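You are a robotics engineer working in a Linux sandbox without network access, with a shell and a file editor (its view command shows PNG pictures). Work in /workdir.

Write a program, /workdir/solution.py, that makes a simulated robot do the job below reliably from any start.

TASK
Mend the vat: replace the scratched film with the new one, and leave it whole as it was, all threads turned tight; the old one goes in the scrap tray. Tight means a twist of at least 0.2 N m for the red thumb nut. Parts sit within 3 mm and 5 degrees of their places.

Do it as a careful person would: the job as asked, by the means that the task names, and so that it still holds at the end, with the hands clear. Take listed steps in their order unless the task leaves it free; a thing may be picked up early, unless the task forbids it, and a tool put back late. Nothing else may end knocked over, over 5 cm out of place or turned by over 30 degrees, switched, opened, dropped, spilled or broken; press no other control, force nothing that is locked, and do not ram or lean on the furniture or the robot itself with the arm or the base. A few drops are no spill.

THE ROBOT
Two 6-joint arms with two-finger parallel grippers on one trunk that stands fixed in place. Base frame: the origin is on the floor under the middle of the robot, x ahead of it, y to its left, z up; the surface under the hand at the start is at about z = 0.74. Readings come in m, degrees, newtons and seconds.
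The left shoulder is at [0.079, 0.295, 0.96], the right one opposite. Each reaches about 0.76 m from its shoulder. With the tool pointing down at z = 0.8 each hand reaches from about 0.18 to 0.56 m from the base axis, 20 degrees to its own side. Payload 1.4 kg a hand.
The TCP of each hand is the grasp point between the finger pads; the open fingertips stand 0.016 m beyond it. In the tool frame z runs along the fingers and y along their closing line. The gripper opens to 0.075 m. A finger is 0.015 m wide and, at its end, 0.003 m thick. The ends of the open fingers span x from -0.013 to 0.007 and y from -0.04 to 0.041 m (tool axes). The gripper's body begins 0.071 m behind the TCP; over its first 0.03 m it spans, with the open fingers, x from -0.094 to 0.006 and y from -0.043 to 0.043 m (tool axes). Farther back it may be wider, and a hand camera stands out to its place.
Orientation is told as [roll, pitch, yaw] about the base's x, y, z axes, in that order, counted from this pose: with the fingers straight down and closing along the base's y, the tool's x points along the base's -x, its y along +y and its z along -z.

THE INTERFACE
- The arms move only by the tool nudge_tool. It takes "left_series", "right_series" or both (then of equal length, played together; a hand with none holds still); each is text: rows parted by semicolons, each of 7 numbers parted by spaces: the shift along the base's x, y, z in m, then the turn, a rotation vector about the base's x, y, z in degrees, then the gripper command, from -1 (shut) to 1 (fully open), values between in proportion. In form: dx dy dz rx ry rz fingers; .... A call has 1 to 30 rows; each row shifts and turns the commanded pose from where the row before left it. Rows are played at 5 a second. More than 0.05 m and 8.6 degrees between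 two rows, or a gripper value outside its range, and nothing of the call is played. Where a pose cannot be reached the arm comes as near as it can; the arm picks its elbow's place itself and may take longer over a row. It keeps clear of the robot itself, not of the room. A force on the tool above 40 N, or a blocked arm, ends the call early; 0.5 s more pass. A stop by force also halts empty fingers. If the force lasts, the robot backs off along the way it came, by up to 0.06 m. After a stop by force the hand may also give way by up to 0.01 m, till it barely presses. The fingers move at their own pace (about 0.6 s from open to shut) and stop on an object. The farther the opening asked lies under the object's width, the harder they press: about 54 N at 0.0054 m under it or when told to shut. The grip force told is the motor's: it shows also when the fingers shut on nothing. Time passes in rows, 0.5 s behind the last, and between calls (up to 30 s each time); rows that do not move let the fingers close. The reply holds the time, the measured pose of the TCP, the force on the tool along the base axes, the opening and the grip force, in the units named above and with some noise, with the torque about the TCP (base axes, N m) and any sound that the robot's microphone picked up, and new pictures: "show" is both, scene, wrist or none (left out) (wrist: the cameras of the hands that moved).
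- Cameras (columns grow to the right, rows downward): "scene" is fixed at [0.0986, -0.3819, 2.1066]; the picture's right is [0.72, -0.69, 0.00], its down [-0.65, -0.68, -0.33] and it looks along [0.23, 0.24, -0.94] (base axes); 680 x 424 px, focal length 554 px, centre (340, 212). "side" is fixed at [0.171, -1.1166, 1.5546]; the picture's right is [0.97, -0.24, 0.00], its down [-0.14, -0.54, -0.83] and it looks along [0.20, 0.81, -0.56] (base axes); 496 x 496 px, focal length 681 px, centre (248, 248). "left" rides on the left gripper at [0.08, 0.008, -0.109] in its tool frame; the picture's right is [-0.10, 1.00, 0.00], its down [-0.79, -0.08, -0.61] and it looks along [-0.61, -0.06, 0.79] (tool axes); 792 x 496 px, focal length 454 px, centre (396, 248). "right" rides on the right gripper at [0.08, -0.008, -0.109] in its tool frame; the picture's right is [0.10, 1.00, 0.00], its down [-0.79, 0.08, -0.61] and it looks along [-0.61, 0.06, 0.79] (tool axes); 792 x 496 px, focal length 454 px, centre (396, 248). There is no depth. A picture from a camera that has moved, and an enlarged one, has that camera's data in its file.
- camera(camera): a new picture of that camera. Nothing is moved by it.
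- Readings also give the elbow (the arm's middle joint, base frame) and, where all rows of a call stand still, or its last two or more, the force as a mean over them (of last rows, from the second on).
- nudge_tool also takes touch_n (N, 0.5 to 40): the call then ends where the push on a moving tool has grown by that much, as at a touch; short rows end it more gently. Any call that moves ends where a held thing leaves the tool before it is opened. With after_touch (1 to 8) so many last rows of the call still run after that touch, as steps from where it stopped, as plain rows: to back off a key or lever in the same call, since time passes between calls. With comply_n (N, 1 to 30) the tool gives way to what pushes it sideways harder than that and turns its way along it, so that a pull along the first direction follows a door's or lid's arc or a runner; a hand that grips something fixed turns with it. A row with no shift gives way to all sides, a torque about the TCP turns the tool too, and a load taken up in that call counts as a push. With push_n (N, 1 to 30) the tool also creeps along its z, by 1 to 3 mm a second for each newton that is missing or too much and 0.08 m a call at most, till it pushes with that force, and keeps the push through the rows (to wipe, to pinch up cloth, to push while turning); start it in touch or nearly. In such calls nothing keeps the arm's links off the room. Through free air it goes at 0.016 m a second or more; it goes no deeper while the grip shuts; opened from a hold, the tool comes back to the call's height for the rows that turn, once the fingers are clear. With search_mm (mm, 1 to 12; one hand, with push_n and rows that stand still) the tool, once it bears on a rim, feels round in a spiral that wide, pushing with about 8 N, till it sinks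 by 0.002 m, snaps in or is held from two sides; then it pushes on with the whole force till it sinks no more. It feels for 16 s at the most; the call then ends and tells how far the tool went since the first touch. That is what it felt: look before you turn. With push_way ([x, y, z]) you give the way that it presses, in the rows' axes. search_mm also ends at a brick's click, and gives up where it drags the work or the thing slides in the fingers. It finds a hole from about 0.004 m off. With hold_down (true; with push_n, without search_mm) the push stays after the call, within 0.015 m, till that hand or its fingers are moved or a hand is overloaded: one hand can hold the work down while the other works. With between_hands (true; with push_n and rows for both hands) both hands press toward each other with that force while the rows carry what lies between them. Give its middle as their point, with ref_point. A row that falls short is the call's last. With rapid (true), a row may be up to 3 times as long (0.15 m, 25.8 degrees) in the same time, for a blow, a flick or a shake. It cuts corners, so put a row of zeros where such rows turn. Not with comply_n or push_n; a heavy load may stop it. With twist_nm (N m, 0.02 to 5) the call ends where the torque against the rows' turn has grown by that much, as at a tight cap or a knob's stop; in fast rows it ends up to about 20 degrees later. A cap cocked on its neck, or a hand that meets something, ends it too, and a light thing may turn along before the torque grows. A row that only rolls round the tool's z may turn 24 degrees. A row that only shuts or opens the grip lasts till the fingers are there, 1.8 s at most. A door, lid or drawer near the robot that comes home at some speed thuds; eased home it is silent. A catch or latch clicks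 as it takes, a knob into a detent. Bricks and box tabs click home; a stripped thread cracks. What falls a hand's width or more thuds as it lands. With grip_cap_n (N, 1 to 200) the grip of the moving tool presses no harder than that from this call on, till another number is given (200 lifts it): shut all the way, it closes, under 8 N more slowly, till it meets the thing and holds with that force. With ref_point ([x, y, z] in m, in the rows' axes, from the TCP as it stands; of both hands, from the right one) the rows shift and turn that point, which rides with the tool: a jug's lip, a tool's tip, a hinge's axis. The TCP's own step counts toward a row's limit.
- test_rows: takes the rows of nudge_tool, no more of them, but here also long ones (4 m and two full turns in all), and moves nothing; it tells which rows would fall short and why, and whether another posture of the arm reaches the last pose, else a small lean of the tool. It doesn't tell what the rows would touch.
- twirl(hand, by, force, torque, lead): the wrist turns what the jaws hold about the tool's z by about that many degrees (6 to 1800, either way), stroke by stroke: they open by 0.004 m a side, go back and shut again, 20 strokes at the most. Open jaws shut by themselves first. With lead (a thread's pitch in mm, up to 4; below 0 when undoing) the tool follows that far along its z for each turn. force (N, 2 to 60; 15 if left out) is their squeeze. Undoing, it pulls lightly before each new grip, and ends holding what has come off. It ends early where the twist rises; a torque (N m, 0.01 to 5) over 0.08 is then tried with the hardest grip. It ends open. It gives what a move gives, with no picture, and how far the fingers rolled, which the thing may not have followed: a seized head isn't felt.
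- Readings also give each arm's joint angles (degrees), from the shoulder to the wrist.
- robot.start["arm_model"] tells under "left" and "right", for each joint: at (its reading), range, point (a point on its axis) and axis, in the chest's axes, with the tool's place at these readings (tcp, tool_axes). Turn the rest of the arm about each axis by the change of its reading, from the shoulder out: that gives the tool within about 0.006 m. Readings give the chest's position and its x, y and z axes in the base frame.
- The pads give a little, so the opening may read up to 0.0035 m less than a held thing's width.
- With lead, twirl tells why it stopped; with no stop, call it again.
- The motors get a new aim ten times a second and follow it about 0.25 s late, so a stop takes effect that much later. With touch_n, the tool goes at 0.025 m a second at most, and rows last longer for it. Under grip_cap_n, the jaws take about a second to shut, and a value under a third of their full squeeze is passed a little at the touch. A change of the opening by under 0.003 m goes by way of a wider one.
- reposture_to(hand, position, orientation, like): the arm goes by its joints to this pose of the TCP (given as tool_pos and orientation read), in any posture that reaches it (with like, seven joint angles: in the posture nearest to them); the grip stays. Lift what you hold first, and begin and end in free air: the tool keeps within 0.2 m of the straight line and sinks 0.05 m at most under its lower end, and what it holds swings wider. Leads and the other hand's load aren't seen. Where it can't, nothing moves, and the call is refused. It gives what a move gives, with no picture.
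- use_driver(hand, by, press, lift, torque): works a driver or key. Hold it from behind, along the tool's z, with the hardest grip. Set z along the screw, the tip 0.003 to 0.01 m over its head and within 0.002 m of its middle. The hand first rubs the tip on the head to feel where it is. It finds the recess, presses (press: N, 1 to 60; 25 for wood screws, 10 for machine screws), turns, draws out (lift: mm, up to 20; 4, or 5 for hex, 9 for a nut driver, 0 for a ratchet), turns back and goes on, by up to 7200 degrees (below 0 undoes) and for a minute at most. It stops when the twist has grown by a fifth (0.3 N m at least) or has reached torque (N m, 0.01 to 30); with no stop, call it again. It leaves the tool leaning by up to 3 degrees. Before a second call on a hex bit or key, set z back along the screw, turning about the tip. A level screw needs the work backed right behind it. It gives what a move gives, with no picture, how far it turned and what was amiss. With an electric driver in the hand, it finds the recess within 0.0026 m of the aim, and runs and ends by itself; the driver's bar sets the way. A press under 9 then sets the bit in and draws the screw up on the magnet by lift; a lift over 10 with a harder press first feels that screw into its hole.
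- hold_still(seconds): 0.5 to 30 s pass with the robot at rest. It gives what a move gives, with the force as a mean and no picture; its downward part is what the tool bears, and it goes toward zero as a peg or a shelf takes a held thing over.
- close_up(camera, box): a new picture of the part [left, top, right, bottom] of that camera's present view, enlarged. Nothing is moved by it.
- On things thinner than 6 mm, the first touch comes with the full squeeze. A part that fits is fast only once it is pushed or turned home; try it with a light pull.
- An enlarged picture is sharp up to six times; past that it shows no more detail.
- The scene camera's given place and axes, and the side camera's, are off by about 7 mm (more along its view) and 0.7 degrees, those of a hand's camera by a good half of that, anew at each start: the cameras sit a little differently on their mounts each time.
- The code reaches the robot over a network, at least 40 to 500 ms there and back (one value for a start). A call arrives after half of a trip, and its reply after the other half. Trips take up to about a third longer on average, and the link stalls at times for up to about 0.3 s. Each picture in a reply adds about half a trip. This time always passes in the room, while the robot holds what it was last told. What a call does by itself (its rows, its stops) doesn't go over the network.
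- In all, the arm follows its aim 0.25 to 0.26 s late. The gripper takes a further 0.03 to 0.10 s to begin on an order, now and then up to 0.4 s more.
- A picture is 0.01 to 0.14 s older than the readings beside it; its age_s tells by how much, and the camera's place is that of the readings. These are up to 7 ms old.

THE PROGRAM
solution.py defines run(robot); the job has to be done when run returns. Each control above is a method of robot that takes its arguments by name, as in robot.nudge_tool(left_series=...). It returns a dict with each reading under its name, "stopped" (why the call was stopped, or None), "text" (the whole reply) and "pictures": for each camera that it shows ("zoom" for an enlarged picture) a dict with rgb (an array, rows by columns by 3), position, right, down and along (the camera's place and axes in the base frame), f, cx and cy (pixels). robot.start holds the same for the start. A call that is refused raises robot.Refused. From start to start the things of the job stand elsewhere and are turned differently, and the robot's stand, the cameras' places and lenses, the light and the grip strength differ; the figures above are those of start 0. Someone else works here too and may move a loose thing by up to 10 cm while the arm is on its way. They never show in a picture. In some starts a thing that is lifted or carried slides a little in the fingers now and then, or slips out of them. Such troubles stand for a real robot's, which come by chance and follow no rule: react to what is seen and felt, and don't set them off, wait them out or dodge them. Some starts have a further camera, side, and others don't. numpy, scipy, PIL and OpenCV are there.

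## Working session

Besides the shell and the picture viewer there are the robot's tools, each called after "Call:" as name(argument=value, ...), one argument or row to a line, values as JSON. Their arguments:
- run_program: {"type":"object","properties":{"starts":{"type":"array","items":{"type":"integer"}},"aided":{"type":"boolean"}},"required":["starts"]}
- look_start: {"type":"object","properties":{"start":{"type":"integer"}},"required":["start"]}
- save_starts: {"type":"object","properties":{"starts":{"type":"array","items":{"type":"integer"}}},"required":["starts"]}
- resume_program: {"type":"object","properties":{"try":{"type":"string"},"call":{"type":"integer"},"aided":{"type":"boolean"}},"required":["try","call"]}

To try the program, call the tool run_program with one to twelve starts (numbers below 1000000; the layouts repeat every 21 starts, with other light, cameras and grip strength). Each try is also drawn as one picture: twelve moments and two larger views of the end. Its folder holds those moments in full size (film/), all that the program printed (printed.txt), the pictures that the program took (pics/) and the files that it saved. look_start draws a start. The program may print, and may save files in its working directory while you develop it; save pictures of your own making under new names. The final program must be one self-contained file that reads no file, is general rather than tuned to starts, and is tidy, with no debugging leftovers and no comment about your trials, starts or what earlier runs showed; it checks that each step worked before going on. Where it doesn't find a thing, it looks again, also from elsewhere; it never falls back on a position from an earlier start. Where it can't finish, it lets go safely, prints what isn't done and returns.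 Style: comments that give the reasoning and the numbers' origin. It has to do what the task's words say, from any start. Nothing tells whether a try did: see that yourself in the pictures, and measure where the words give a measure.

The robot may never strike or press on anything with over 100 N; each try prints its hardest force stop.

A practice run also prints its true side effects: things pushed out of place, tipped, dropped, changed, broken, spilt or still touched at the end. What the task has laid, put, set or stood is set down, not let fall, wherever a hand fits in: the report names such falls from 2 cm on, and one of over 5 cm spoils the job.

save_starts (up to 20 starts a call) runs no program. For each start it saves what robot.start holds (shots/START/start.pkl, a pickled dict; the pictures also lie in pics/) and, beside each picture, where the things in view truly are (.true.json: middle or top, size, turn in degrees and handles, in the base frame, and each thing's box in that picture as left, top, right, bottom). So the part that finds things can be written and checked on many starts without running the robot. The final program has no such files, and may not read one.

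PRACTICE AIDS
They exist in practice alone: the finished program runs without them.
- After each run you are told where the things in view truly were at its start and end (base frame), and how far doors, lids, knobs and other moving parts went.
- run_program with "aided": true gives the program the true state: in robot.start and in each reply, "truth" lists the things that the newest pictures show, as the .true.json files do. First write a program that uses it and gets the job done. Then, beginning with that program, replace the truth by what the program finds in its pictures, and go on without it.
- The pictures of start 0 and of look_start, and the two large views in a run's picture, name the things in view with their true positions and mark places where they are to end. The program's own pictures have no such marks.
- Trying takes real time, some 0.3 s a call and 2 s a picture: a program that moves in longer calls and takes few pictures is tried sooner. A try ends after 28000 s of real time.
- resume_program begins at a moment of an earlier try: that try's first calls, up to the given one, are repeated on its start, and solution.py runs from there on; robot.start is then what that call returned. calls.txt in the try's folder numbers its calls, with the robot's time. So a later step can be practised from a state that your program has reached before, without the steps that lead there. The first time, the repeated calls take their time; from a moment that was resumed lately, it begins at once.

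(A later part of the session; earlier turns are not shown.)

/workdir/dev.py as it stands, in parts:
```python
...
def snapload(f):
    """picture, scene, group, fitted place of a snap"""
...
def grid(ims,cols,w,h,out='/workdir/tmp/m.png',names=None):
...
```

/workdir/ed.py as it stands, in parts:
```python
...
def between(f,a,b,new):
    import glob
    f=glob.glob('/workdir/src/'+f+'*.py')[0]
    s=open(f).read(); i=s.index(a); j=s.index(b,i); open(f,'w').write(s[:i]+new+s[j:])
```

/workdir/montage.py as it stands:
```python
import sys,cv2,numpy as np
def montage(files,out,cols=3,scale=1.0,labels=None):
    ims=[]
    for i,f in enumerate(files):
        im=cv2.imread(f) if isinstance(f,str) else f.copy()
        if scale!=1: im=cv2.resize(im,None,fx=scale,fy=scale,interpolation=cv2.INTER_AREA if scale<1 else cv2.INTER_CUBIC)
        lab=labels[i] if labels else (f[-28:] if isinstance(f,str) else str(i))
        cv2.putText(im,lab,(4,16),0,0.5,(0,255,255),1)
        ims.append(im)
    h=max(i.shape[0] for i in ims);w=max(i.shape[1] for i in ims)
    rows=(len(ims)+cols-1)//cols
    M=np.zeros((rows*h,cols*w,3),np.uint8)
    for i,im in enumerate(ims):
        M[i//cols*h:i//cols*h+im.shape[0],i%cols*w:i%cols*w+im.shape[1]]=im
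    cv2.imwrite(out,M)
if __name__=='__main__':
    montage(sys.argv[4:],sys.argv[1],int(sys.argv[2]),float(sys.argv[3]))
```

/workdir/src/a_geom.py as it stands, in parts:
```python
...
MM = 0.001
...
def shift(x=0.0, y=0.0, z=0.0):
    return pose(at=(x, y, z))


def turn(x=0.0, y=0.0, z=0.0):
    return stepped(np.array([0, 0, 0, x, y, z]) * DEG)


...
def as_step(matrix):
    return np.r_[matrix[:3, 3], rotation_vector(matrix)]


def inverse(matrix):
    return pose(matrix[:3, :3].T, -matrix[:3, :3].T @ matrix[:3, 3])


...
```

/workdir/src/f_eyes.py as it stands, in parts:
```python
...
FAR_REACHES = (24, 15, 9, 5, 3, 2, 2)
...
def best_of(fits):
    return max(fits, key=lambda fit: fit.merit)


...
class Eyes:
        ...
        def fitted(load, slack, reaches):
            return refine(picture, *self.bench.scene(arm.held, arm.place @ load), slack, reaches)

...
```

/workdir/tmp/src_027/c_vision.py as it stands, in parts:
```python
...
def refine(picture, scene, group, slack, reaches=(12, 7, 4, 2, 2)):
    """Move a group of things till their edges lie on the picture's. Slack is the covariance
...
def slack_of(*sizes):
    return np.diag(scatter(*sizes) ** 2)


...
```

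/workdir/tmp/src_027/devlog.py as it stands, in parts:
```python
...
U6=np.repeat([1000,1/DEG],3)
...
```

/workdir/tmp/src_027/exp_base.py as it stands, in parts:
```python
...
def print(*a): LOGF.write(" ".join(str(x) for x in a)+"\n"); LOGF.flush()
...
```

Call:
run_program(
  starts=[105,106,107,108,109,110,111,112,113,114,115,116],
)

```text
start 105: the program ran to its end; ended at 1285 s after 718 calls; force stops 0; side effects: none; picture: runs/028_start105/film.png
truly, at the start (base frame, m): vat bottom frame middle [0.57, 0.139, 0.774], turned -75.0 degrees; new film middle [0.364, 0.254, 0.745], turned -73.0 degrees; sealing ring middle [0.57, 0.139, 0.765], turned -75.0 degrees; vat wall middle [0.57, 0.139, 0.784], turned -75.0 degrees; red thumb nut middle [0.544, 0.238, 0.805], turned -75.0 degrees; red thumb nut middle [0.597, 0.041, 0.805], turned -75.0 degrees; scratched film middle [0.57, 0.139, 0.755], turned -75.0 degrees; scrap tray top [0.365, -0.321, 0.744], turned -98.0 degrees; scrap tray middle [0.365, -0.321, 0.752], turned -98.0 degrees; yellow flag middle [0.315, 0.578, 0.765], turned -90.0 degrees; keep roof middle [0.4, 0.58, 0.765], turned -86.0 degrees
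truly, at the end (base frame, m): vat bottom frame middle [0.552, 0.137, 0.774], turned -75.0 degrees; new film middle [0.552, 0.136, 0.755], turned -75.0 degrees; sealing ring middle [0.552, 0.136, 0.765], turned -75.0 degrees; vat wall middle [0.552, 0.136, 0.784], turned -75.0 degrees; red thumb nut middle [0.525, 0.235, 0.805], turned -43.0 degrees; red thumb nut middle [0.578, 0.038, 0.805], turned 103.0 degrees; scratched film middle [0.366, -0.323, 0.749], turned -98.0 degrees; scrap tray top [0.365, -0.321, 0.744], turned -98.0 degrees; yellow flag middle [0.315, 0.578, 0.765], turned -90.0 degrees; keep roof middle [0.4, 0.58, 0.765], turned -86.0 degrees; scrap tray middle [0.365, -0.321, 0.752], turned -98.0 degrees; timbered storey middle [0.49, 0.58, 0.763], turned -98.0 degrees; square keep middle [0.58, 0.58, 0.777], turned -84.0 degrees
The vat is mended.

start 106: the program ran to its end; ended at 1660 s after 736 calls; force stops 0; side effects: none; picture: runs/028_start106/film.png
truly, at the start (base frame, m): vat bottom frame middle [0.516, 0.123, 0.774], turned -36.0 degrees; new film middle [0.249, 0.181, 0.745], turned -34.0 degrees; sealing ring middle [0.516, 0.123, 0.765], turned -36.0 degrees; vat wall middle [0.516, 0.123, 0.784], turned -36.0 degrees; red thumb nut middle [0.434, 0.182, 0.805], turned -36.0 degrees; red thumb nut middle [0.599, 0.063, 0.805], turned -36.0 degrees; scratched film middle [0.516, 0.123, 0.755], turned -36.0 degrees; scrap tray top [0.68, -0.128, 0.744], turned -54.0 degrees; vat leaflet middle [0.759, 0.201, 0.873], turned -51.0 degrees
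truly, at the end (base frame, m): vat bottom frame middle [0.517, 0.136, 0.774], turned -37.0 degrees; new film middle [0.517, 0.136, 0.755], turned -37.0 degrees; sealing ring middle [0.517, 0.136, 0.765], turned -37.0 degrees; vat wall middle [0.517, 0.137, 0.784], turned -36.0 degrees; red thumb nut middle [0.435, 0.197, 0.805], turned 43.0 degrees; red thumb nut middle [0.598, 0.076, 0.805], turned 104.0 degrees; scratched film middle [0.68, -0.127, 0.749], turned -54.0 degrees; scrap tray top [0.68, -0.128, 0.744], turned -54.0 degrees; timbered storey middle [0.078, 0.544, 0.763], turned -53.0 degrees; plain wall middle [-0.035, 0.608, 0.766], turned -49.0 degrees; gate wall middle [-0.134, 0.509, 0.766], turned -47.0 degrees
Could not take off the sealing ring this time: stopped in row 13 (left hand): the held thing left the tool; the commanded pose is now the measured one.
The vat is mended.

start 107: the program ran to its end; ended at 1313 s after 698 calls; force stops 0; side effects: none; picture: runs/028_start107/film.png
truly, at the start (base frame, m): vat bottom frame middle [0.498, 0.091, 0.774], turned -116.0 degrees; new film middle [0.461, 0.35, 0.745], turned -94.0 degrees; sealing ring middle [0.498, 0.091, 0.765], turned -116.0 degrees; vat wall middle [0.498, 0.091, 0.784], turned -116.0 degrees; red thumb nut middle [0.543, 0.183, 0.805], turned -116.0 degrees; red thumb nut middle [0.454, -0.001, 0.805], turned -116.0 degrees; scratched film middle [0.498, 0.091, 0.755], turned -116.0 degrees; scrap tray top [0.389, -0.201, 0.744], turned -92.0 degrees; scrap tray middle [0.389, -0.201, 0.752], turned -92.0 degrees; yellow flag middle [0.315, 0.678, 0.765], turned -90.0 degrees; keep roof middle [0.4, 0.68, 0.765], turned -86.0 degrees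; timbered storey middle [0.49, 0.68, 0.763], turned -98.0 degrees; gate wall middle [0.315, 0.805, 0.766], turned -92.0 degrees; plain wall middle [0.385, 0.805, 0.766], turned -87.0 degrees; plain wall middle [0.455, 0.805, 0.766], turned -94.0 degrees; square keep middle [0.58, 0.68, 0.777], turned -84.0 degrees
truly, at the end (base frame, m): vat bottom frame middle [0.497, 0.092, 0.774], turned -116.0 degrees; new film middle [0.496, 0.092, 0.755], turned -116.0 degrees; sealing ring middle [0.497, 0.092, 0.765], turned -116.0 degrees; vat wall middle [0.497, 0.093, 0.784], turned -115.0 degrees; red thumb nut middle [0.541, 0.184, 0.805], turned -143.0 degrees; red thumb nut middle [0.453, 0.0, 0.805], turned 65.0 degrees; scratched film middle [0.391, -0.203, 0.749], turned -92.0 degrees; scrap tray top [0.389, -0.201, 0.744], turned -92.0 degrees; yellow flag middle [0.315, 0.678, 0.765], turned -90.0 degrees; keep roof middle [0.4, 0.68, 0.765], turned -86.0 degrees; gate wall middle [0.315, 0.805, 0.766], turned -92.0 degrees; plain wall middle [0.385, 0.805, 0.766], turned -87.0 degrees; scrap tray middle [0.389, -0.201, 0.752], turned -92.0 degrees; square keep middle [0.58, 0.68, 0.777], turned -84.0 degrees
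The vat is mended.

start 108: the program ran to its end; ended at 1545 s after 746 calls; force stops 0; side effects: none; picture: runs/028_start108/film.png
truly, at the start (base frame, m): vat bottom frame middle [0.531, 0.106, 0.774], turned -74.0 degrees; new film middle [0.341, 0.244, 0.745], turned -86.0 degrees; sealing ring middle [0.531, 0.106, 0.765], turned -74.0 degrees; vat wall middle [0.531, 0.106, 0.784], turned -74.0 degrees; red thumb nut middle [0.502, 0.204, 0.805], turned -74.0 degrees; red thumb nut middle [0.559, 0.008, 0.805], turned -74.0 degrees; scratched film middle [0.531, 0.106, 0.755], turned -74.0 degrees; scrap tray top [0.453, -0.243, 0.744], turned 53.0 degrees; scrap tray middle [0.453, -0.243, 0.752], turned 53.0 degrees
truly, at the end (base frame, m): vat bottom frame middle [0.533, 0.105, 0.774], turned -74.0 degrees; new film middle [0.533, 0.105, 0.755], turned -74.0 degrees; sealing ring middle [0.533, 0.104, 0.765], turned -74.0 degrees; vat wall middle [0.533, 0.106, 0.784], turned -74.0 degrees; red thumb nut middle [0.506, 0.204, 0.805], turned -39.0 degrees; red thumb nut middle [0.561, 0.007, 0.805], turned 118.0 degrees; scratched film middle [0.455, -0.245, 0.749], turned -127.0 degrees; scrap tray top [0.453, -0.243, 0.744], turned 53.0 degrees; yellow flag middle [0.315, 0.578, 0.765], turned -90.0 degrees; keep roof middle [0.4, 0.58, 0.765], turned -86.0 degrees; gate wall middle [0.315, 0.705, 0.766], turned -92.0 degrees; plain wall middle [0.385, 0.705, 0.766], turned -87.0 degrees; timbered storey middle [0.49, 0.58, 0.763], turned -98.0 degrees; plain wall middle [0.455, 0.705, 0.766], turned -94.0 degrees; scrap tray middle [0.453, -0.243, 0.752], turned 53.0 degrees; square keep middle [0.58, 0.58,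 0.777], turned -84.0 degrees
The vat is mended.

start 109: the program ran to its end; ended at 1360 s after 749 calls; force stops 0; side effects: none; picture: runs/028_start109/film.png
truly, at the start (base frame, m): vat bottom frame middle [0.5, 0.156, 0.774], turned -100.0 degrees; new film middle [0.445, 0.37, 0.745], turned -89.0 degrees; sealing ring middle [0.5, 0.156, 0.765], turned -100.0 degrees; vat wall middle [0.5, 0.156, 0.784], turned -100.0 degrees; red thumb nut middle [0.519, 0.256, 0.805], turned -101.0 degrees; red thumb nut middle [0.482, 0.056, 0.805], turned -100.0 degrees; scratched film middle [0.5, 0.156, 0.755], turned -100.0 degrees; scrap tray top [0.435, -0.262, 0.744], turned -103.0 degrees; scrap tray middle [0.435, -0.262, 0.752], turned -103.0 degrees; yellow flag middle [0.365, 0.628, 0.765], turned -90.0 degrees; keep roof middle [0.45, 0.63, 0.765], turned -86.0 degrees; gate wall middle [0.365, 0.755, 0.766], turned -92.0 degrees; plain wall middle [0.435, 0.755, 0.766], turned -87.0 degrees; timbered storey middle [0.54, 0.63, 0.763], turned -98.0 degrees; plain wall middle [0.505, 0.755, 0.766], turned -94.0 degrees
truly, at the end (base frame, m): vat bottom frame middle [0.502, 0.156, 0.774], turned -100.0 degrees; new film middle [0.501, 0.156, 0.755], turned -100.0 degrees; sealing ring middle [0.502, 0.156, 0.765], turned -100.0 degrees; vat wall middle [0.502, 0.156, 0.784], turned -101.0 degrees; red thumb nut middle [0.52, 0.256, 0.805], turned -63.0 degrees; red thumb nut middle [0.483, 0.055, 0.805], turned 48.0 degrees; scratched film middle [0.442, -0.266, 0.749], turned -103.0 degrees; scrap tray top [0.435, -0.262, 0.744], turned -103.0 degrees; keep roof middle [0.45, 0.63, 0.765], turned -86.0 degrees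; scrap tray middle [0.435, -0.262, 0.752], turned -103.0 degrees; plain wall middle [0.435, 0.755, 0.766], turned -87.0 degrees; timbered storey middle [0.54, 0.63, 0.763], turned -98.0 degrees; plain wall middle [0.505, 0.755, 0.766], turned -94.0 degrees; square keep middle [0.63, 0.63, 0.777], turned -84.0 degrees; orange tray middle [-0.05, -0.71, 0.755], turned -180.0 degrees; plain wall middle [0.575, 0.755, 0.766], turned -88.0 degrees
Could not put on the sealing ring this time: the ring is not where it should be.
The vat is mended.

start 110: the program ran to its end; ended at 1354 s after 794 calls; force stops 0; side effects: none; picture: runs/028_start110/film.png
truly, at the start (base frame, m): vat bottom frame middle [0.537, 0.239, 0.774], turned -67.0 degrees; new film middle [0.254, 0.313, 0.745], turned -41.0 degrees; sealing ring middle [0.537, 0.239, 0.765], turned -67.0 degrees; vat wall middle [0.537, 0.239, 0.784], turned -67.0 degrees; red thumb nut middle [0.498, 0.333, 0.805], turned -67.0 degrees; red thumb nut middle [0.576, 0.145, 0.805], turned -67.0 degrees; scratched film middle [0.537, 0.239, 0.755], turned -67.0 degrees; scrap tray top [0.67, -0.113, 0.744], turned -23.0 degrees; keep roof middle [0.05, 0.516, 0.765], turned -41.0 degrees
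truly, at the end (base frame, m): vat bottom frame middle [0.535, 0.239, 0.774], turned -67.0 degrees; new film middle [0.535, 0.239, 0.755], turned -67.0 degrees; sealing ring middle [0.534, 0.24, 0.765], turned -67.0 degrees; vat wall middle [0.534, 0.24, 0.784], turned -67.0 degrees; red thumb nut middle [0.495, 0.333, 0.805], turned -34.0 degrees; red thumb nut middle [0.574, 0.145, 0.805], turned 89.0 degrees; scratched film middle [0.682, -0.105, 0.749], turned -22.0 degrees; scrap tray top [0.67, -0.113, 0.744], turned -23.0 degrees; square keep middle [0.177, 0.643, 0.777], turned -39.0 degrees; timbered storey middle [0.113, 0.58, 0.763], turned -53.0 degrees; keep roof middle [0.05, 0.516, 0.765], turned -41.0 degrees; plain wall middle [0.05, 0.693, 0.766], turned -43.0 degrees; plain wall middle [0.0, 0.643, 0.766], turned -49.0 degrees
Could not put the old film in the tray this time: something lies under the old film.
Could not put the old film in the tray this time: the old film is not where it should be.
Could not put on the sealing ring this time: the ring is not where it should be.
The vat is mended.

start 111: the program ran to its end; ended at 1489 s after 679 calls; force stops 0; side effects: none; picture: runs/028_start111/film.png
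truly, at the start (base frame, m): vat bottom frame middle [0.368, 0.101, 0.78], turned -111.0 degrees; new film middle [0.345, 0.266, 0.745], turned -103.0 degrees; sealing ring middle [0.368, 0.101, 0.771], turned -111.0 degrees; vat wall middle [0.369, 0.1, 0.79], turned -111.0 degrees; red thumb nut middle [0.406, 0.194, 0.816], turned -111.0 degrees; red thumb nut middle [0.332, 0.004, 0.807], turned -111.0 degrees; scratched film middle [0.367, 0.102, 0.761], turned -111.0 degrees; scrap tray top [0.43, -0.218, 0.744], turned 89.0 degrees; scrap tray middle [0.43, -0.218, 0.752], turned 89.0 degrees; keep roof middle [0.35, 0.53, 0.765], turned -86.0 degrees; yellow flag middle [0.265, 0.528, 0.765], turned -90.0 degrees; timbered storey middle [0.44, 0.53, 0.763], turned -98.0 degrees; square keep middle [0.53, 0.53, 0.777], turned -84.0 degrees
truly, at the end (base frame, m): vat bottom frame middle [0.372, 0.104, 0.774], turned -111.0 degrees; new film middle [0.372, 0.103, 0.755], turned -111.0 degrees; sealing ring middle [0.371, 0.103, 0.765], turned -111.0 degrees; vat wall middle [0.372, 0.104, 0.784], turned -111.0 degrees; red thumb nut middle [0.409, 0.199, 0.805], turned -152.0 degrees; red thumb nut middle [0.335, 0.009, 0.805], turned 62.0 degrees; scratched film middle [0.433, -0.22, 0.749], turned -91.0 degrees; scrap tray top [0.43, -0.218, 0.744], turned 89.0 degrees; yellow flag middle [0.265, 0.528, 0.765], turned -90.0 degrees; keep roof middle [0.35, 0.53, 0.765], turned -86.0 degrees; gate wall middle [0.265, 0.655, 0.766], turned -92.0 degrees; plain wall middle [0.335, 0.655, 0.766], turned -87.0 degrees; timbered storey middle [0.44, 0.53, 0.763], turned -98.0 degrees; plain wall middle [0.405, 0.655, 0.766], turned -94.0 degrees; square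 keep middle [0.53, 0.53, 0.777], turned -84.0 degrees; plain wall middle [0.475, 0.655, 0.766], turned -88.0 degrees
The vat is mended.

start 112: the program ran to its end; ended at 1437 s after 732 calls; force stops 0; side effects: none; picture: runs/028_start112/film.png
truly, at the start (base frame, m): vat bottom frame middle [0.565, 0.173, 0.774], turned -87.0 degrees; new film middle [0.459, 0.381, 0.745], turned -80.0 degrees; sealing ring middle [0.565, 0.173, 0.765], turned -87.0 degrees; vat wall middle [0.565, 0.173, 0.784], turned -87.0 degrees; red thumb nut middle [0.56, 0.275, 0.805], turned -87.0 degrees; red thumb nut middle [0.57, 0.071, 0.805], turned -87.0 degrees; scratched film middle [0.565, 0.173, 0.755], turned -87.0 degrees; scrap tray top [0.486, -0.252, 0.744], turned -97.0 degrees; scrap tray middle [0.486, -0.252, 0.752], turned -97.0 degrees
truly, at the end (base frame, m): vat bottom frame middle [0.566, 0.17, 0.774], turned -88.0 degrees; new film middle [0.566, 0.17, 0.755], turned -88.0 degrees; sealing ring middle [0.567, 0.17, 0.765], turned -88.0 degrees; vat wall middle [0.566, 0.171, 0.784], turned -88.0 degrees; red thumb nut middle [0.562, 0.272, 0.805], turned -56.0 degrees; red thumb nut middle [0.57, 0.068, 0.805], turned 90.0 degrees; scratched film middle [0.49, -0.252, 0.749], turned -97.0 degrees; scrap tray top [0.486, -0.252, 0.744], turned -97.0 degrees; yellow flag middle [0.315, 0.678, 0.765], turned -90.0 degrees; keep roof middle [0.4, 0.68, 0.765], turned -86.0 degrees; timbered storey middle [0.49, 0.68, 0.763], turned -98.0 degrees; scrap tray middle [0.486, -0.252, 0.752], turned -97.0 degrees; square keep middle [0.58, 0.68, 0.777], turned -84.0 degrees; plain wall middle [0.455, 0.805, 0.766], turned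 -94.0 degrees; plain wall middle [0.525, 0.805, 0.766], turned -88.0 degrees
The vat is mended.

start 113: the program ran to its end; ended at 1376 s after 725 calls; force stops 0; side effects: none; picture: runs/028_start113/film.png
truly, at the start (base frame, m): vat bottom frame middle [0.49, 0.101, 0.774], turned -74.0 degrees; new film middle [0.294, 0.333, 0.745], turned -83.0 degrees; sealing ring middle [0.49, 0.101, 0.765], turned -74.0 degrees; vat wall middle [0.49, 0.101, 0.784], turned -74.0 degrees; red thumb nut middle [0.463, 0.199, 0.805], turned -74.0 degrees; red thumb nut middle [0.518, 0.002, 0.805], turned -74.0 degrees; scratched film middle [0.49, 0.101, 0.755], turned -74.0 degrees; scrap tray top [0.409, -0.209, 0.744], turned -100.0 degrees; scrap tray middle [0.409, -0.209, 0.752], turned -100.0 degrees
truly, at the end (base frame, m): vat bottom frame middle [0.487, 0.102, 0.774], turned -74.0 degrees; new film middle [0.487, 0.103, 0.755], turned -75.0 degrees; sealing ring middle [0.487, 0.102, 0.765], turned -74.0 degrees; vat wall middle [0.486, 0.103, 0.784], turned -74.0 degrees; red thumb nut middle [0.459, 0.2, 0.805], turned -56.0 degrees; red thumb nut middle [0.514, 0.004, 0.805], turned 117.0 degrees; scratched film middle [0.41, -0.211, 0.749], turned -100.0 degrees; scrap tray top [0.409, -0.209, 0.744], turned -100.0 degrees; yellow flag middle [0.265, 0.628, 0.765], turned -90.0 degrees; keep roof middle [0.35, 0.63, 0.765], turned -86.0 degrees; timbered storey middle [0.44, 0.63, 0.763], turned -98.0 degrees; gate wall middle [0.265, 0.755, 0.766], turned -92.0 degrees; plain wall middle [0.335, 0.755, 0.766], turned -87.0 degrees; plain wall middle [0.405, 0.755, 0.766], turned -94.0 degrees; square keep middle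 [0.53, 0.63, 0.777], turned -84.0 degrees; plain wall middle [0.475, 0.755, 0.766], turned -88.0 degrees
Could not start the left nut this time: the fingers missed the left nut.
The vat is mended.

start 114: the program ran to its end; ended at 1354 s after 763 calls; force stops 0; side effects: none; picture: runs/028_start114/film.png
truly, at the start (base frame, m): vat bottom frame middle [0.418, 0.117, 0.774], turned -110.0 degrees; new film middle [0.337, 0.336, 0.745], turned -79.0 degrees; sealing ring middle [0.418, 0.117, 0.765], turned -110.0 degrees; vat wall middle [0.418, 0.117, 0.784], turned -110.0 degrees; red thumb nut middle [0.454, 0.212, 0.805], turned -110.0 degrees; red thumb nut middle [0.382, 0.021, 0.805], turned -110.0 degrees; scratched film middle [0.418, 0.117, 0.755], turned -110.0 degrees; scrap tray top [0.391, -0.204, 0.744], turned -107.0 degrees; scrap tray middle [0.391, -0.204, 0.752], turned -107.0 degrees; vat leaflet middle [0.676, 0.118, 0.873], turned -90.0 degrees
truly, at the end (base frame, m): vat bottom frame middle [0.416, 0.114, 0.774], turned -111.0 degrees; new film middle [0.416, 0.114, 0.755], turned -111.0 degrees; sealing ring middle [0.416, 0.114, 0.765], turned -111.0 degrees; vat wall middle [0.417, 0.114, 0.784], turned -110.0 degrees; red thumb nut middle [0.452, 0.209, 0.805], turned -97.0 degrees; red thumb nut middle [0.38, 0.019, 0.805], turned 56.0 degrees; scratched film middle [0.39, -0.208, 0.749], turned -108.0 degrees; scrap tray top [0.391, -0.204, 0.744], turned -107.0 degrees; yellow flag middle [0.265, 0.628, 0.765], turned -90.0 degrees; keep roof middle [0.35, 0.63, 0.765], turned -86.0 degrees; timbered storey middle [0.44, 0.63, 0.763], turned -98.0 degrees; gate wall middle [0.265, 0.755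, 0.766], turned -92.0 degrees; square keep middle [0.53, 0.63, 0.777], turned -84.0 degrees; scrap tray middle [0.391, -0.204, 0.752], turned -107.0 degrees; plain wall middle [0.475, 0.755, 0.766], turned -88.0 degrees
Could not take off the sealing ring this time: stopped in row 11 (right hand): the held thing left the tool; the commanded pose is now the measured one.
Could not put on the wall this time: the wall is not where it should be.
The vat is mended.

start 115: the program ran to its end; ended at 1279 s after 706 calls; force stops 0; side effects: none; picture: runs/028_start115/film.png
truly, at the start (base frame, m): vat bottom frame middle [0.511, 0.112, 0.774], turned -41.0 degrees; new film middle [0.264, 0.236, 0.745], turned -43.0 degrees; sealing ring middle [0.511, 0.112, 0.765], turned -41.0 degrees; vat wall middle [0.511, 0.112, 0.784], turned -41.0 degrees; red thumb nut middle [0.434, 0.179, 0.805], turned -41.0 degrees; red thumb nut middle [0.587, 0.045, 0.805], turned -41.0 degrees; scratched film middle [0.511, 0.112, 0.755], turned -41.0 degrees; scrap tray top [0.723, -0.136, 0.744], turned -58.0 degrees; vat leaflet middle [0.588, 0.376, 0.873], turned -32.0 degrees
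truly, at the end (base frame, m): vat bottom frame middle [0.495, 0.128, 0.774], turned -41.0 degrees; new film middle [0.496, 0.128, 0.755], turned -41.0 degrees; sealing ring middle [0.495, 0.129, 0.765], turned -41.0 degrees; vat wall middle [0.495, 0.129, 0.784], turned -41.0 degrees; red thumb nut middle [0.418, 0.195, 0.805], turned 33.0 degrees; red thumb nut middle [0.572, 0.061, 0.805], turned -152.0 degrees; scratched film middle [0.725, -0.135, 0.749], turned -59.0 degrees; scrap tray top [0.723, -0.136, 0.744], turned -58.0 degrees; square keep middle [0.141, 0.608, 0.777], turned -39.0 degrees; timbered storey middle [0.078, 0.544, 0.763], turned -53.0 degrees; keep roof middle [0.014, 0.481, 0.765], turned -41.0 degrees; plain wall middle [0.014, 0.658, 0.766], turned -43.0 degrees; vat leaflet middle [0.588, 0.376, 0.873], turned -32.0 degrees; plain wall middle [-0.035, 0.608, 0.766], turned -49.0 degrees; plain wall middle [-0.085, 0.559, 0.766], turned -42.0 degrees; gate wall middle [-0.134, 0.509, 0.766], turned -47.0 degrees
The vat is mended.

start 116: the program ran to its end; ended at 1568 s after 729 calls; force stops 0; side effects: none; picture: runs/028_start116/film.png
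truly, at the start (base frame, m): vat bottom frame middle [0.473, 0.178, 0.774], turned -104.0 degrees; new film middle [0.313, 0.349, 0.745], turned -80.0 degrees; sealing ring middle [0.473, 0.178, 0.765], turned -104.0 degrees; vat wall middle [0.473, 0.178, 0.784], turned -104.0 degrees; red thumb nut middle [0.497, 0.277, 0.805], turned -104.0 degrees; red thumb nut middle [0.448, 0.079, 0.805], turned -104.0 degrees; scratched film middle [0.473, 0.178, 0.755], turned -104.0 degrees; scrap tray top [0.339, -0.27, 0.744], turned -88.0 degrees; scrap tray middle [0.339, -0.27, 0.752], turned -88.0 degrees; keep roof middle [0.35, 0.63, 0.765], turned -86.0 degrees
truly, at the end (base frame, m): vat bottom frame middle [0.473, 0.177, 0.774], turned -104.0 degrees; new film middle [0.474, 0.178, 0.755], turned -104.0 degrees; sealing ring middle [0.474, 0.178, 0.765], turned -104.0 degrees; vat wall middle [0.474, 0.177, 0.784], turned -104.0 degrees; red thumb nut middle [0.497, 0.276, 0.805], turned -72.0 degrees; red thumb nut middle [0.449, 0.078, 0.805], turned 61.0 degrees; scratched film middle [0.341, -0.272, 0.749], turned -88.0 degrees; scrap tray top [0.339, -0.27, 0.744], turned -88.0 degrees; yellow flag middle [0.265, 0.628, 0.765], turned -90.0 degrees; keep roof middle [0.35, 0.63, 0.765], turned -86.0 degrees; timbered storey middle [0.44, 0.63, 0.763], turned -98.0 degrees; gate wall middle [0.265, 0.755, 0.766], turned -92.0 degrees; scrap tray middle [0.339, -0.27, 0.752], turned -88.0 degrees; plain wall middle [0.335, 0.755, 0.766], turned -87.0 degrees; square keep middle [0.53, 0.63, 0.777], turned -84.0 degrees; plain wall middle [0.475, 0.755, 0.766], turned -88.0 degrees
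Could not put on the sealing ring this time: stopped in row 9 (right hand): the held thing left the tool; the commanded pose is now the measured one.
The vat is mended.
```

View /workdir/runs/028_start110/film.png

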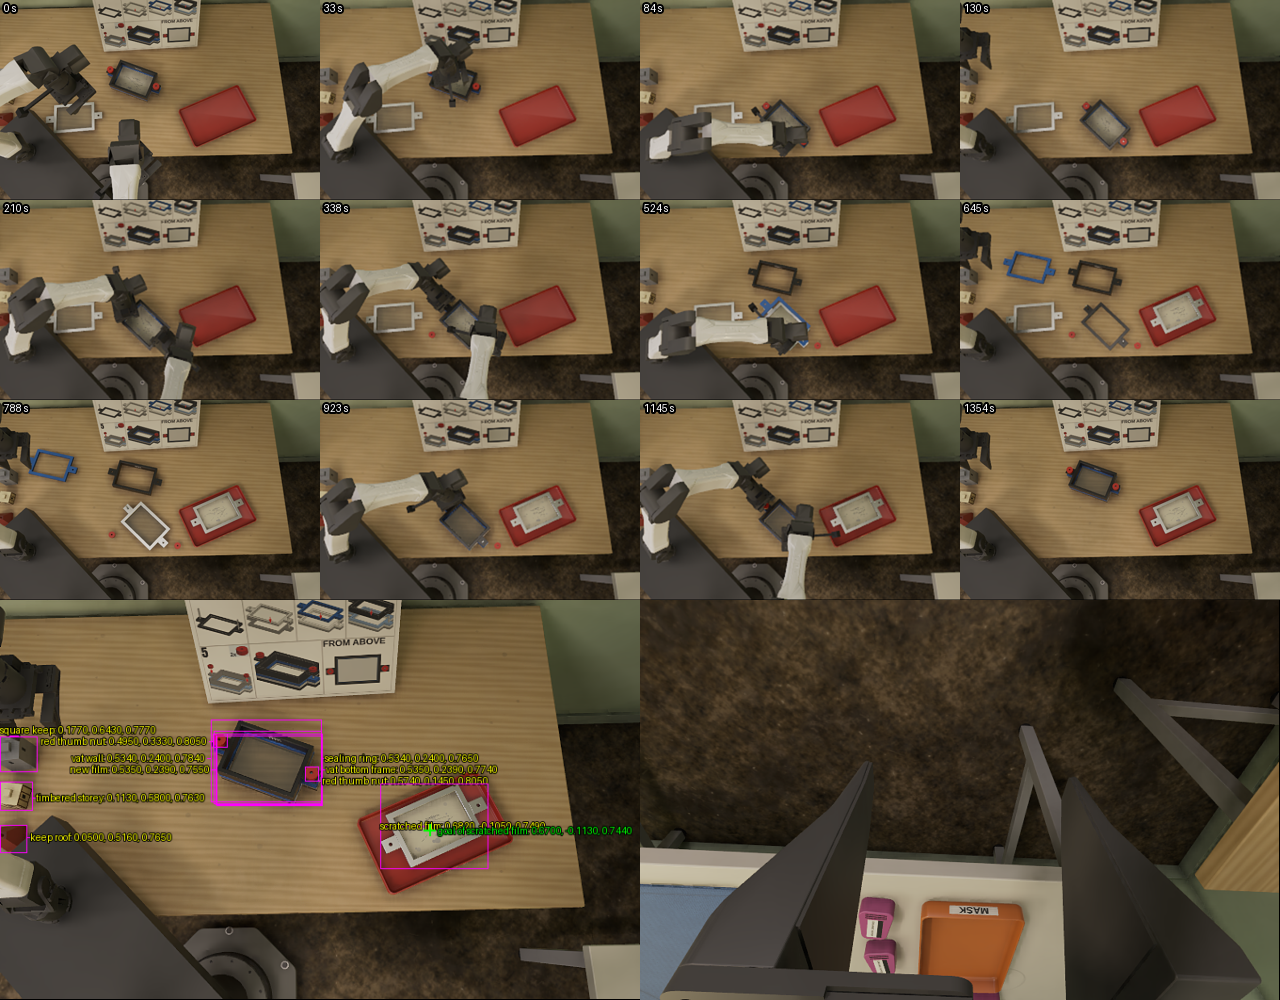

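```bash
cd /workdir; for d in runs/028_start*; do echo -n "${d#runs/028_start}: "; grep -E "tighten|STEP 17" $d/out.txt | sed -E 's/.*STEP.*/|/; s/.* tz (\S+) .*/\1/' | tr '\n' ' '; echo; done | cut -c1-200; sed -n '/STEP 9/,/STEP 10/p' runs/028_start110/out.txt | cut -c1-170 | head -60; sed -n '/STEP 13/,/TROUBLE/p' runs/028_start113/out.txt | cut -c1-170 | head; python3 tmp/jumps.py 028 2>&1 | head -5
```

```text
105: 0.03 0.09 0.27 0.47 0.57 | 0.01 0.44 0.54 
106: 0.01 0.06 0.17 0.05 0.37 0.45 0.56 | 0.27 0.51 
107: 0.08 0.06 0.11 0.11 0.14 0.12 0.11 0.06 0.14 0.13 0.05 0.14 0.42 0.52 | 0.09 0.0 0.51 
108: 0.11 0.09 0.13 0.15 0.15 0.11 0.1 0.13 0.15 0.13 0.5 0.69 | 0.0 0.06 0.06 0.06 0.43 0.67 
109: 0.09 0.11 0.04 0.07 0.15 0.14 0.12 0.09 0.09 0.15 0.1 0.09 0.06 0.13 0.06 0.13 0.1 0.09 0.12 0.25 0.7 | 0.36 0.67 
110: 0.21 0.09 0.14 0.11 0.16 0.14 0.11 0.16 0.06 0.14 0.34 0.29 0.45 0.49 0.62 | 0.09 0.64 
111: 0.08 0.15 0.15 0.52 | 0.09 0.58 
112: 0.09 0.14 0.09 0.1 0.13 0.1 0.1 0.07 0.13 0.12 0.13 0.13 0.16 0.56 | 0.08 0.09 0.27 0.58 
113: 0.12 0.16 0.13 0.13 0.13 0.03 0.11 0.13 0.14 0.25 0.51 | 0.06 0.08 0.57 
114: 0.11 0.17 0.13 0.12 0.12 0.16 0.11 0.23 0.36 0.55 | 0.39 0.45 0.4 0.43 0.55 
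115: 0.12 0.2 0.14 0.1 0.16 0.1 0.13 0.41 0.46 0.47 0.46 0.53 | 0.3 0.32 0.36 0.44 0.59 
116: 0.13 0.14 0.08 0.13 0.09 0.14 0.1 0.09 0.13 0.08 0.16 0.12 0.09 0.12 0.64 | 0.03 0.54 
== STEP 9 put the old film in the tray call 305 t 544.5 real 986
dz -8
confirm 309 tray 0.85 451 [ 670.01 -122.58 740. ] -22.9 0.7
loose 0.36 0.73 [ 0.84 0.19 -3.64 -1.06 0.34 -0.09]
see 314 tray 0.73 304 [ 4.27 -3.04 -3.64 -1.07 0.35 -0.16]
loose 0.31 0.49 [-0.97 -0.37 1.49 -0.01 -0.66 -0.1 ]
see 323 base 0.49 396 [-0.38 0.4 1.68 0. -0.7 -0.64]
settle 5 [ 0.59 0.84 1.24 0.13 -0.21 0.06] trim [ 0. 0.13 0.22 -0.04 -0.32 0.1 ]
331 583.2 r took old film miss [ 1.2 1. 1.8 -0. -0.2 0. ] F [-1.3, -0.3, -0.7] tz -0.01 o 0.0112
332 586.8 r moved old film miss [ 0.1 0.3 -1.9 -0. 0.3 -0.1] F [-0.9, -2.0, -2.0] tz -0.01 o 0.0112
333 592.2 r moved old film miss [-0.4 -0.1 -0.4 -0.1 0.2 -0.2] F [-4.2, 0.0, -1.7] tz -0.04 o 0.0112
load 335 old film 0.39 0.53 65 [ -0.53 -1.73 -3.78 -18.24 0.5 0.2 ]
336 599.1 r moved old film miss [ 6.8 4.1 11.6 0.7 -1.8 0.2] F [-0.9, -0.8, 0.7] tz -0.05 o 0.0112
337 600.6 r moved old film miss [ 8.4 4.7 17.2 1.1 -2.4 0.3] F [-0.5, 0.0, 1.8] tz -0.02 o 0.0112
TROUBLE put the old film in the tray something lies under the old film
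TROUBLE put the old film in the tray the old film is not where it should be
rough 349 old film [(np.float64(0.56), np.int64(512), array([ 678., -120., 744.]), 0)]
inspect 359 old film 0.48 540.5 [ 679.8 -119.61 742.61] -22 0
dz -1
confirm 363 base 0.77 571 [435.49 63.88 740. ] -90.0 1.5
dz -12
confirm 364 ring 0.92 474 [389.99 486.77 740. ] -59.9 0.8
dz -8
confirm 365 wall 0.84 494 [553.23 240.06 740. ] -60.0 0.7
dz -2
confirm 366 left nut 0.58 192 [314.77 136.12 740.01] -33.2 0.1
dz 0
confirm 367 right nut 0.55 198 [467.22 -87.34 740.01] -39.3 0.4
== STEP 10 put on the new film call 367 t 644.7 real 1096
== STEP 99 end call 794 t 1352.5 real 2502
== STEP 13 start the left nut call 442 t 829.3 real 1323
see 448 left nut 0.69 190 [ 0.16 -0.73 -0.08 0. 0. -5.12]
settle 3 [ 0.3 0.69 -0.4 0.03 -0.13 0.03] trim [ 0. 0. 0. -0.29 0. 0. ]
454 845.4 l took left nut miss [ 0.3 0.2 -0.6 0. -0.1 0. ] F [-0.4, -0.5, -0.7] tz -0.03 o 0.0
TROUBLE start the left nut the fingers missed the left nut
028_start105 99
028_start106 99
028_start107 99
028_start108 99
028_start109 99
```

```bash
cd /workdir && python3 - <<'E'
exec(open('/workdir/dev.py').read())
fs=sorted(glob.glob('runs/028_start110/snap/03[235]*.jpg'))
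grid([cv2.imread(f) for f in fs],2,700,440,names=[f[-25:] for f in fs])
E
grep -h "^load" runs/02[278]_start*/out.txt | awk '{k=($3=="old"||$3=="new"||$3=="left"||$3=="right")?1:0; if ($(5+k)>0.45 && $(5+k)>$(4+k)+0.1) print}' | cut -c1-110 | head -40
```

```text
load 242 right nut 0.54 0.67 121 [ 3.02 0.15 2.28 0.57 -0.96 0.04]
load 382 wall 0.39 0.67 168 [ -0.79 -1.03 -10.62 -1.11 -0.2 0.08]
load 276 wall 0.47 0.79 198 [ 1.36 -0.11 -6.19 -0.46 -0.6 -0.1 ]
load 385 ring 0.49 0.76 226 [-2.33 -0.34 -6.51 -2.61 -0.69 0.29]
load 174 left nut 0.44 0.67 117 [ 0.94 -0.02 3.21 -0.18 -0.54 -0.01]
load 287 wall 0.69 0.79 174 [ 0.86 0.1 -0.43 -0.06 -0.22 -0.22]
load 250 right nut 0.54 0.69 128 [ 3.91 -0.1 -3.03 0.01 -0.67 -0. ]
load 256 wall 0.53 0.67 189 [ 0.75 -0.1 -7.04 -0.29 -0.37 0.19]
load 280 ring 0.58 0.71 190 [-0.55 -0.44 -4.24 -3.82 -0.36 0.09]
load 403 ring 0.34 0.72 189 [ 0.82 -0.43 -5. -2.91 0.06 -0.1 ]
load 335 old film 0.39 0.53 65 [ -0.53 -1.73 -3.78 -18.24 0.5 0.2 ]
load 596 right nut 0.38 0.73 122 [ 2.82 -0.03 -5.53 -0.21 -0.49 0.01]
load 246 right nut 0.58 0.69 126 [ 3.35 -0.22 -2.68 -0.89 -0.5 -0.13]
load 401 new film 0.46 0.58 198 [-1.04 -0.36 -5.78 -2.5 -1. -0.21]
```

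View /workdir/tmp/m.png

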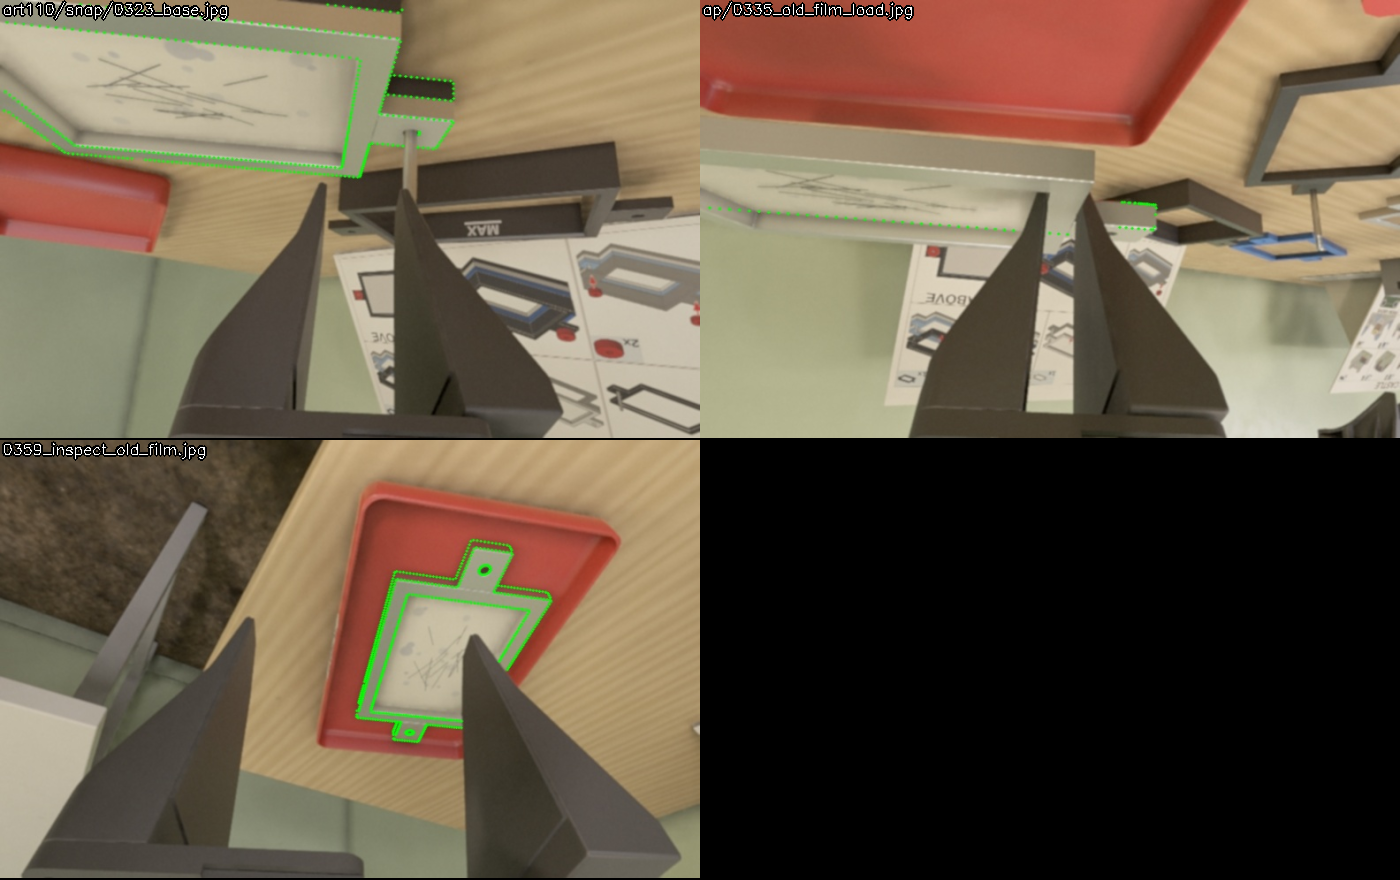

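```bash
cd /workdir && cat > tmp/e4.py <<'E'
from ed import *
between('f_','        slipped = best_of(','        fit = slipped if','''        slips = [fitted(shift(along) @ turn(y=swing) @ arm.load, slack_of(4, 3, 5, 1.5), FAR_REACHES)
                 for along in (0, 7 * MM, -7 * MM) for swing in (0, 7, -7, 16, -16)]
        # Seen edge-on a frame has so few edges that it fits almost anywhere.
        slipped = best_of([kept] + [fit for fit in slips if fit.count > 0.7 * kept.count])
''')
E
python3 -c "import sys;sys.path.insert(0,'.');exec(open('tmp/e4.py').read())"; grep -n "slips\|slipped" src/f_eyes.py | cut -c1-150
cat > tmp/ld.py <<'E'
exec(open('/workdir/dev.py').read())
for f in sorted(glob.glob('runs/02[278]_start*/snap/*old_film_load.jpg')):
    pic,scene,group,place=snapload(f)
    kept=best_of(refine(pic,scene,group,slack_of(3,1,2,1.5),FAR_REACHES[i:]) for i in (1,3))
    st=int(f.split('/')[1][9:])
    if st%21 in (1,5,10,13) or kept.merit<.5: print(st,round(kept.merit,2),kept.count,as_step(inverse(scene[group[0]][1])@kept.place)*U6)
E
python3 tmp/ld.py | head -20; grep -hE "^(see|confirm) [0-9]+ old film" runs/028*/out.txt | cut -c1-90 | head -30
```

```text
192:        slips = [fitted(shift(along) @ turn(y=swing) @ arm.load, slack_of(4, 3, 5, 1.5), FAR_REACHES)
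195:        slipped = best_of([kept] + [fit for fit in slips if fit.count > 0.7 * kept.count])
196:        fit = slipped if slipped.merit > max(FOUND, kept.merit + 0.1) else kept
197:        log('load', self.robot.n, arm.held, round(kept.merit, 2), round(slipped.merit, 2), fit.count, as_step(inverse(arm.place @ arm.load) @ fit.
52 0.4 325 [-0.61  3.55 -0.75  0.64  0.55 -0.07]
59 0.49 212 [ 0.16  0.4   0.39  0.39  0.03 -0.02]
66 0.41 281 [ 3.24 -0.14  0.33 -0.95 -0.2   0.15]
103 0.35 266 [-0.71  0.23 -1.48 -1.39  1.38 -0.4 ]
85 0.47 322 [-0.3   2.73 -0.94  0.57 -0.13 -0.38]
93 0.48 231 [ 0.84 -0.02 -0.44 -0.24  0.74  0.13]
94 0.45 316 [-0.5  -0.94 -1.31 -0.79  1.26 -0.11]
97 0.48 354 [-0.21 -0.84 -1.44  0.36 -0.31  0.28]
99 0.44 203 [ 0.23 -0.3   0.25 -2.17  0.21  0.17]
106 0.46 308 [-0.75  3.15 -0.98  0.89  0.22 -0.09]
110 0.39 307 [-0.05 -2.06  0.62  0.36  0.52  0.15]
114 0.47 235 [ 1.77 -0.2   0.1  -1.76 -0.43 -0.09]
115 0.44 301 [-0.7   0.77 -0.96  0.36  0.03  0.07]
see 340 old film 0.68 308 [-2.57 0.23 0.11 -0. 0. -0.12]
confirm 718 old film 0.78 642 [ 364.57 -322.61 744. ] -97.4 0.7
see 391 old film 0.54 405 [-3.47 -1.37 0.24 -0. -0.04 0.16]
confirm 736 old film 0.81 660 [ 683.35 -129.37 744. ] -54.7 0.3
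see 338 old film 0.71 304 [-0.44 -1.3 -0.16 -0.01 0.01 -0.21]
confirm 698 old film 0.6 593 [ 394.18 -206.21 744. ] -91.9 0.1
see 334 old film 0.61 308 [ 0.4 -1.08 0.05 -0. -0. -0.09]
confirm 746 old film 0.76 612 [ 469.13 -260.57 744. ] -127.7 0.4
see 346 old film 0.65 324 [ 3.49 -3.95 -0.24 -0.01 0.02 0.07]
confirm 749 old film 0.74 670 [ 440.8 -269.15 744. ] -102.9 0.3
confirm 794 old film 0.74 628 [ 682.99 -114.19 740. ] -22.3 0.4
see 336 old film 0.58 319 [-0.55 -2.75 -0.07 -0.01 0.01 -0.04]
confirm 679 old film 0.71 600 [ 422.17 -222.28 744. ] -90.8 0.2
see 343 old film 0.74 309 [ 0.31 1.35 0.11 0.01 -0.01 -0.39]
confirm 732 old film 0.73 697 [ 488.55 -253.29 744. ] -96.1 0.3
see 339 old film 0.71 335 [-2.27 -1.05 -0.01 0. 0. -0.23]
confirm 725 old film 0.87 582 [ 421.21 -211.79 744. ] -99.2 0.1
see 384 old film 0.68 345 [-3.68 -1.16 0.17 0. -0.01 -0.09]
confirm 763 old film 0.83 562 [ 394.47 -209.49 744. ] -107.4 0.6
see 341 old film 0.55 351 [-2.31 -2.79 0.12 -0.02 -0.03 0.21]
confirm 706 old film 0.77 663 [ 726.4 -125.94 744. ] -58.7 0.3
see 340 old film 0.72 329 [-1.37 -0.67 0.03 -0. -0.01 -0.1 ]
confirm 729 old film 0.72 642 [ 340.73 -259.29 744. ] -87.4 0.6
```

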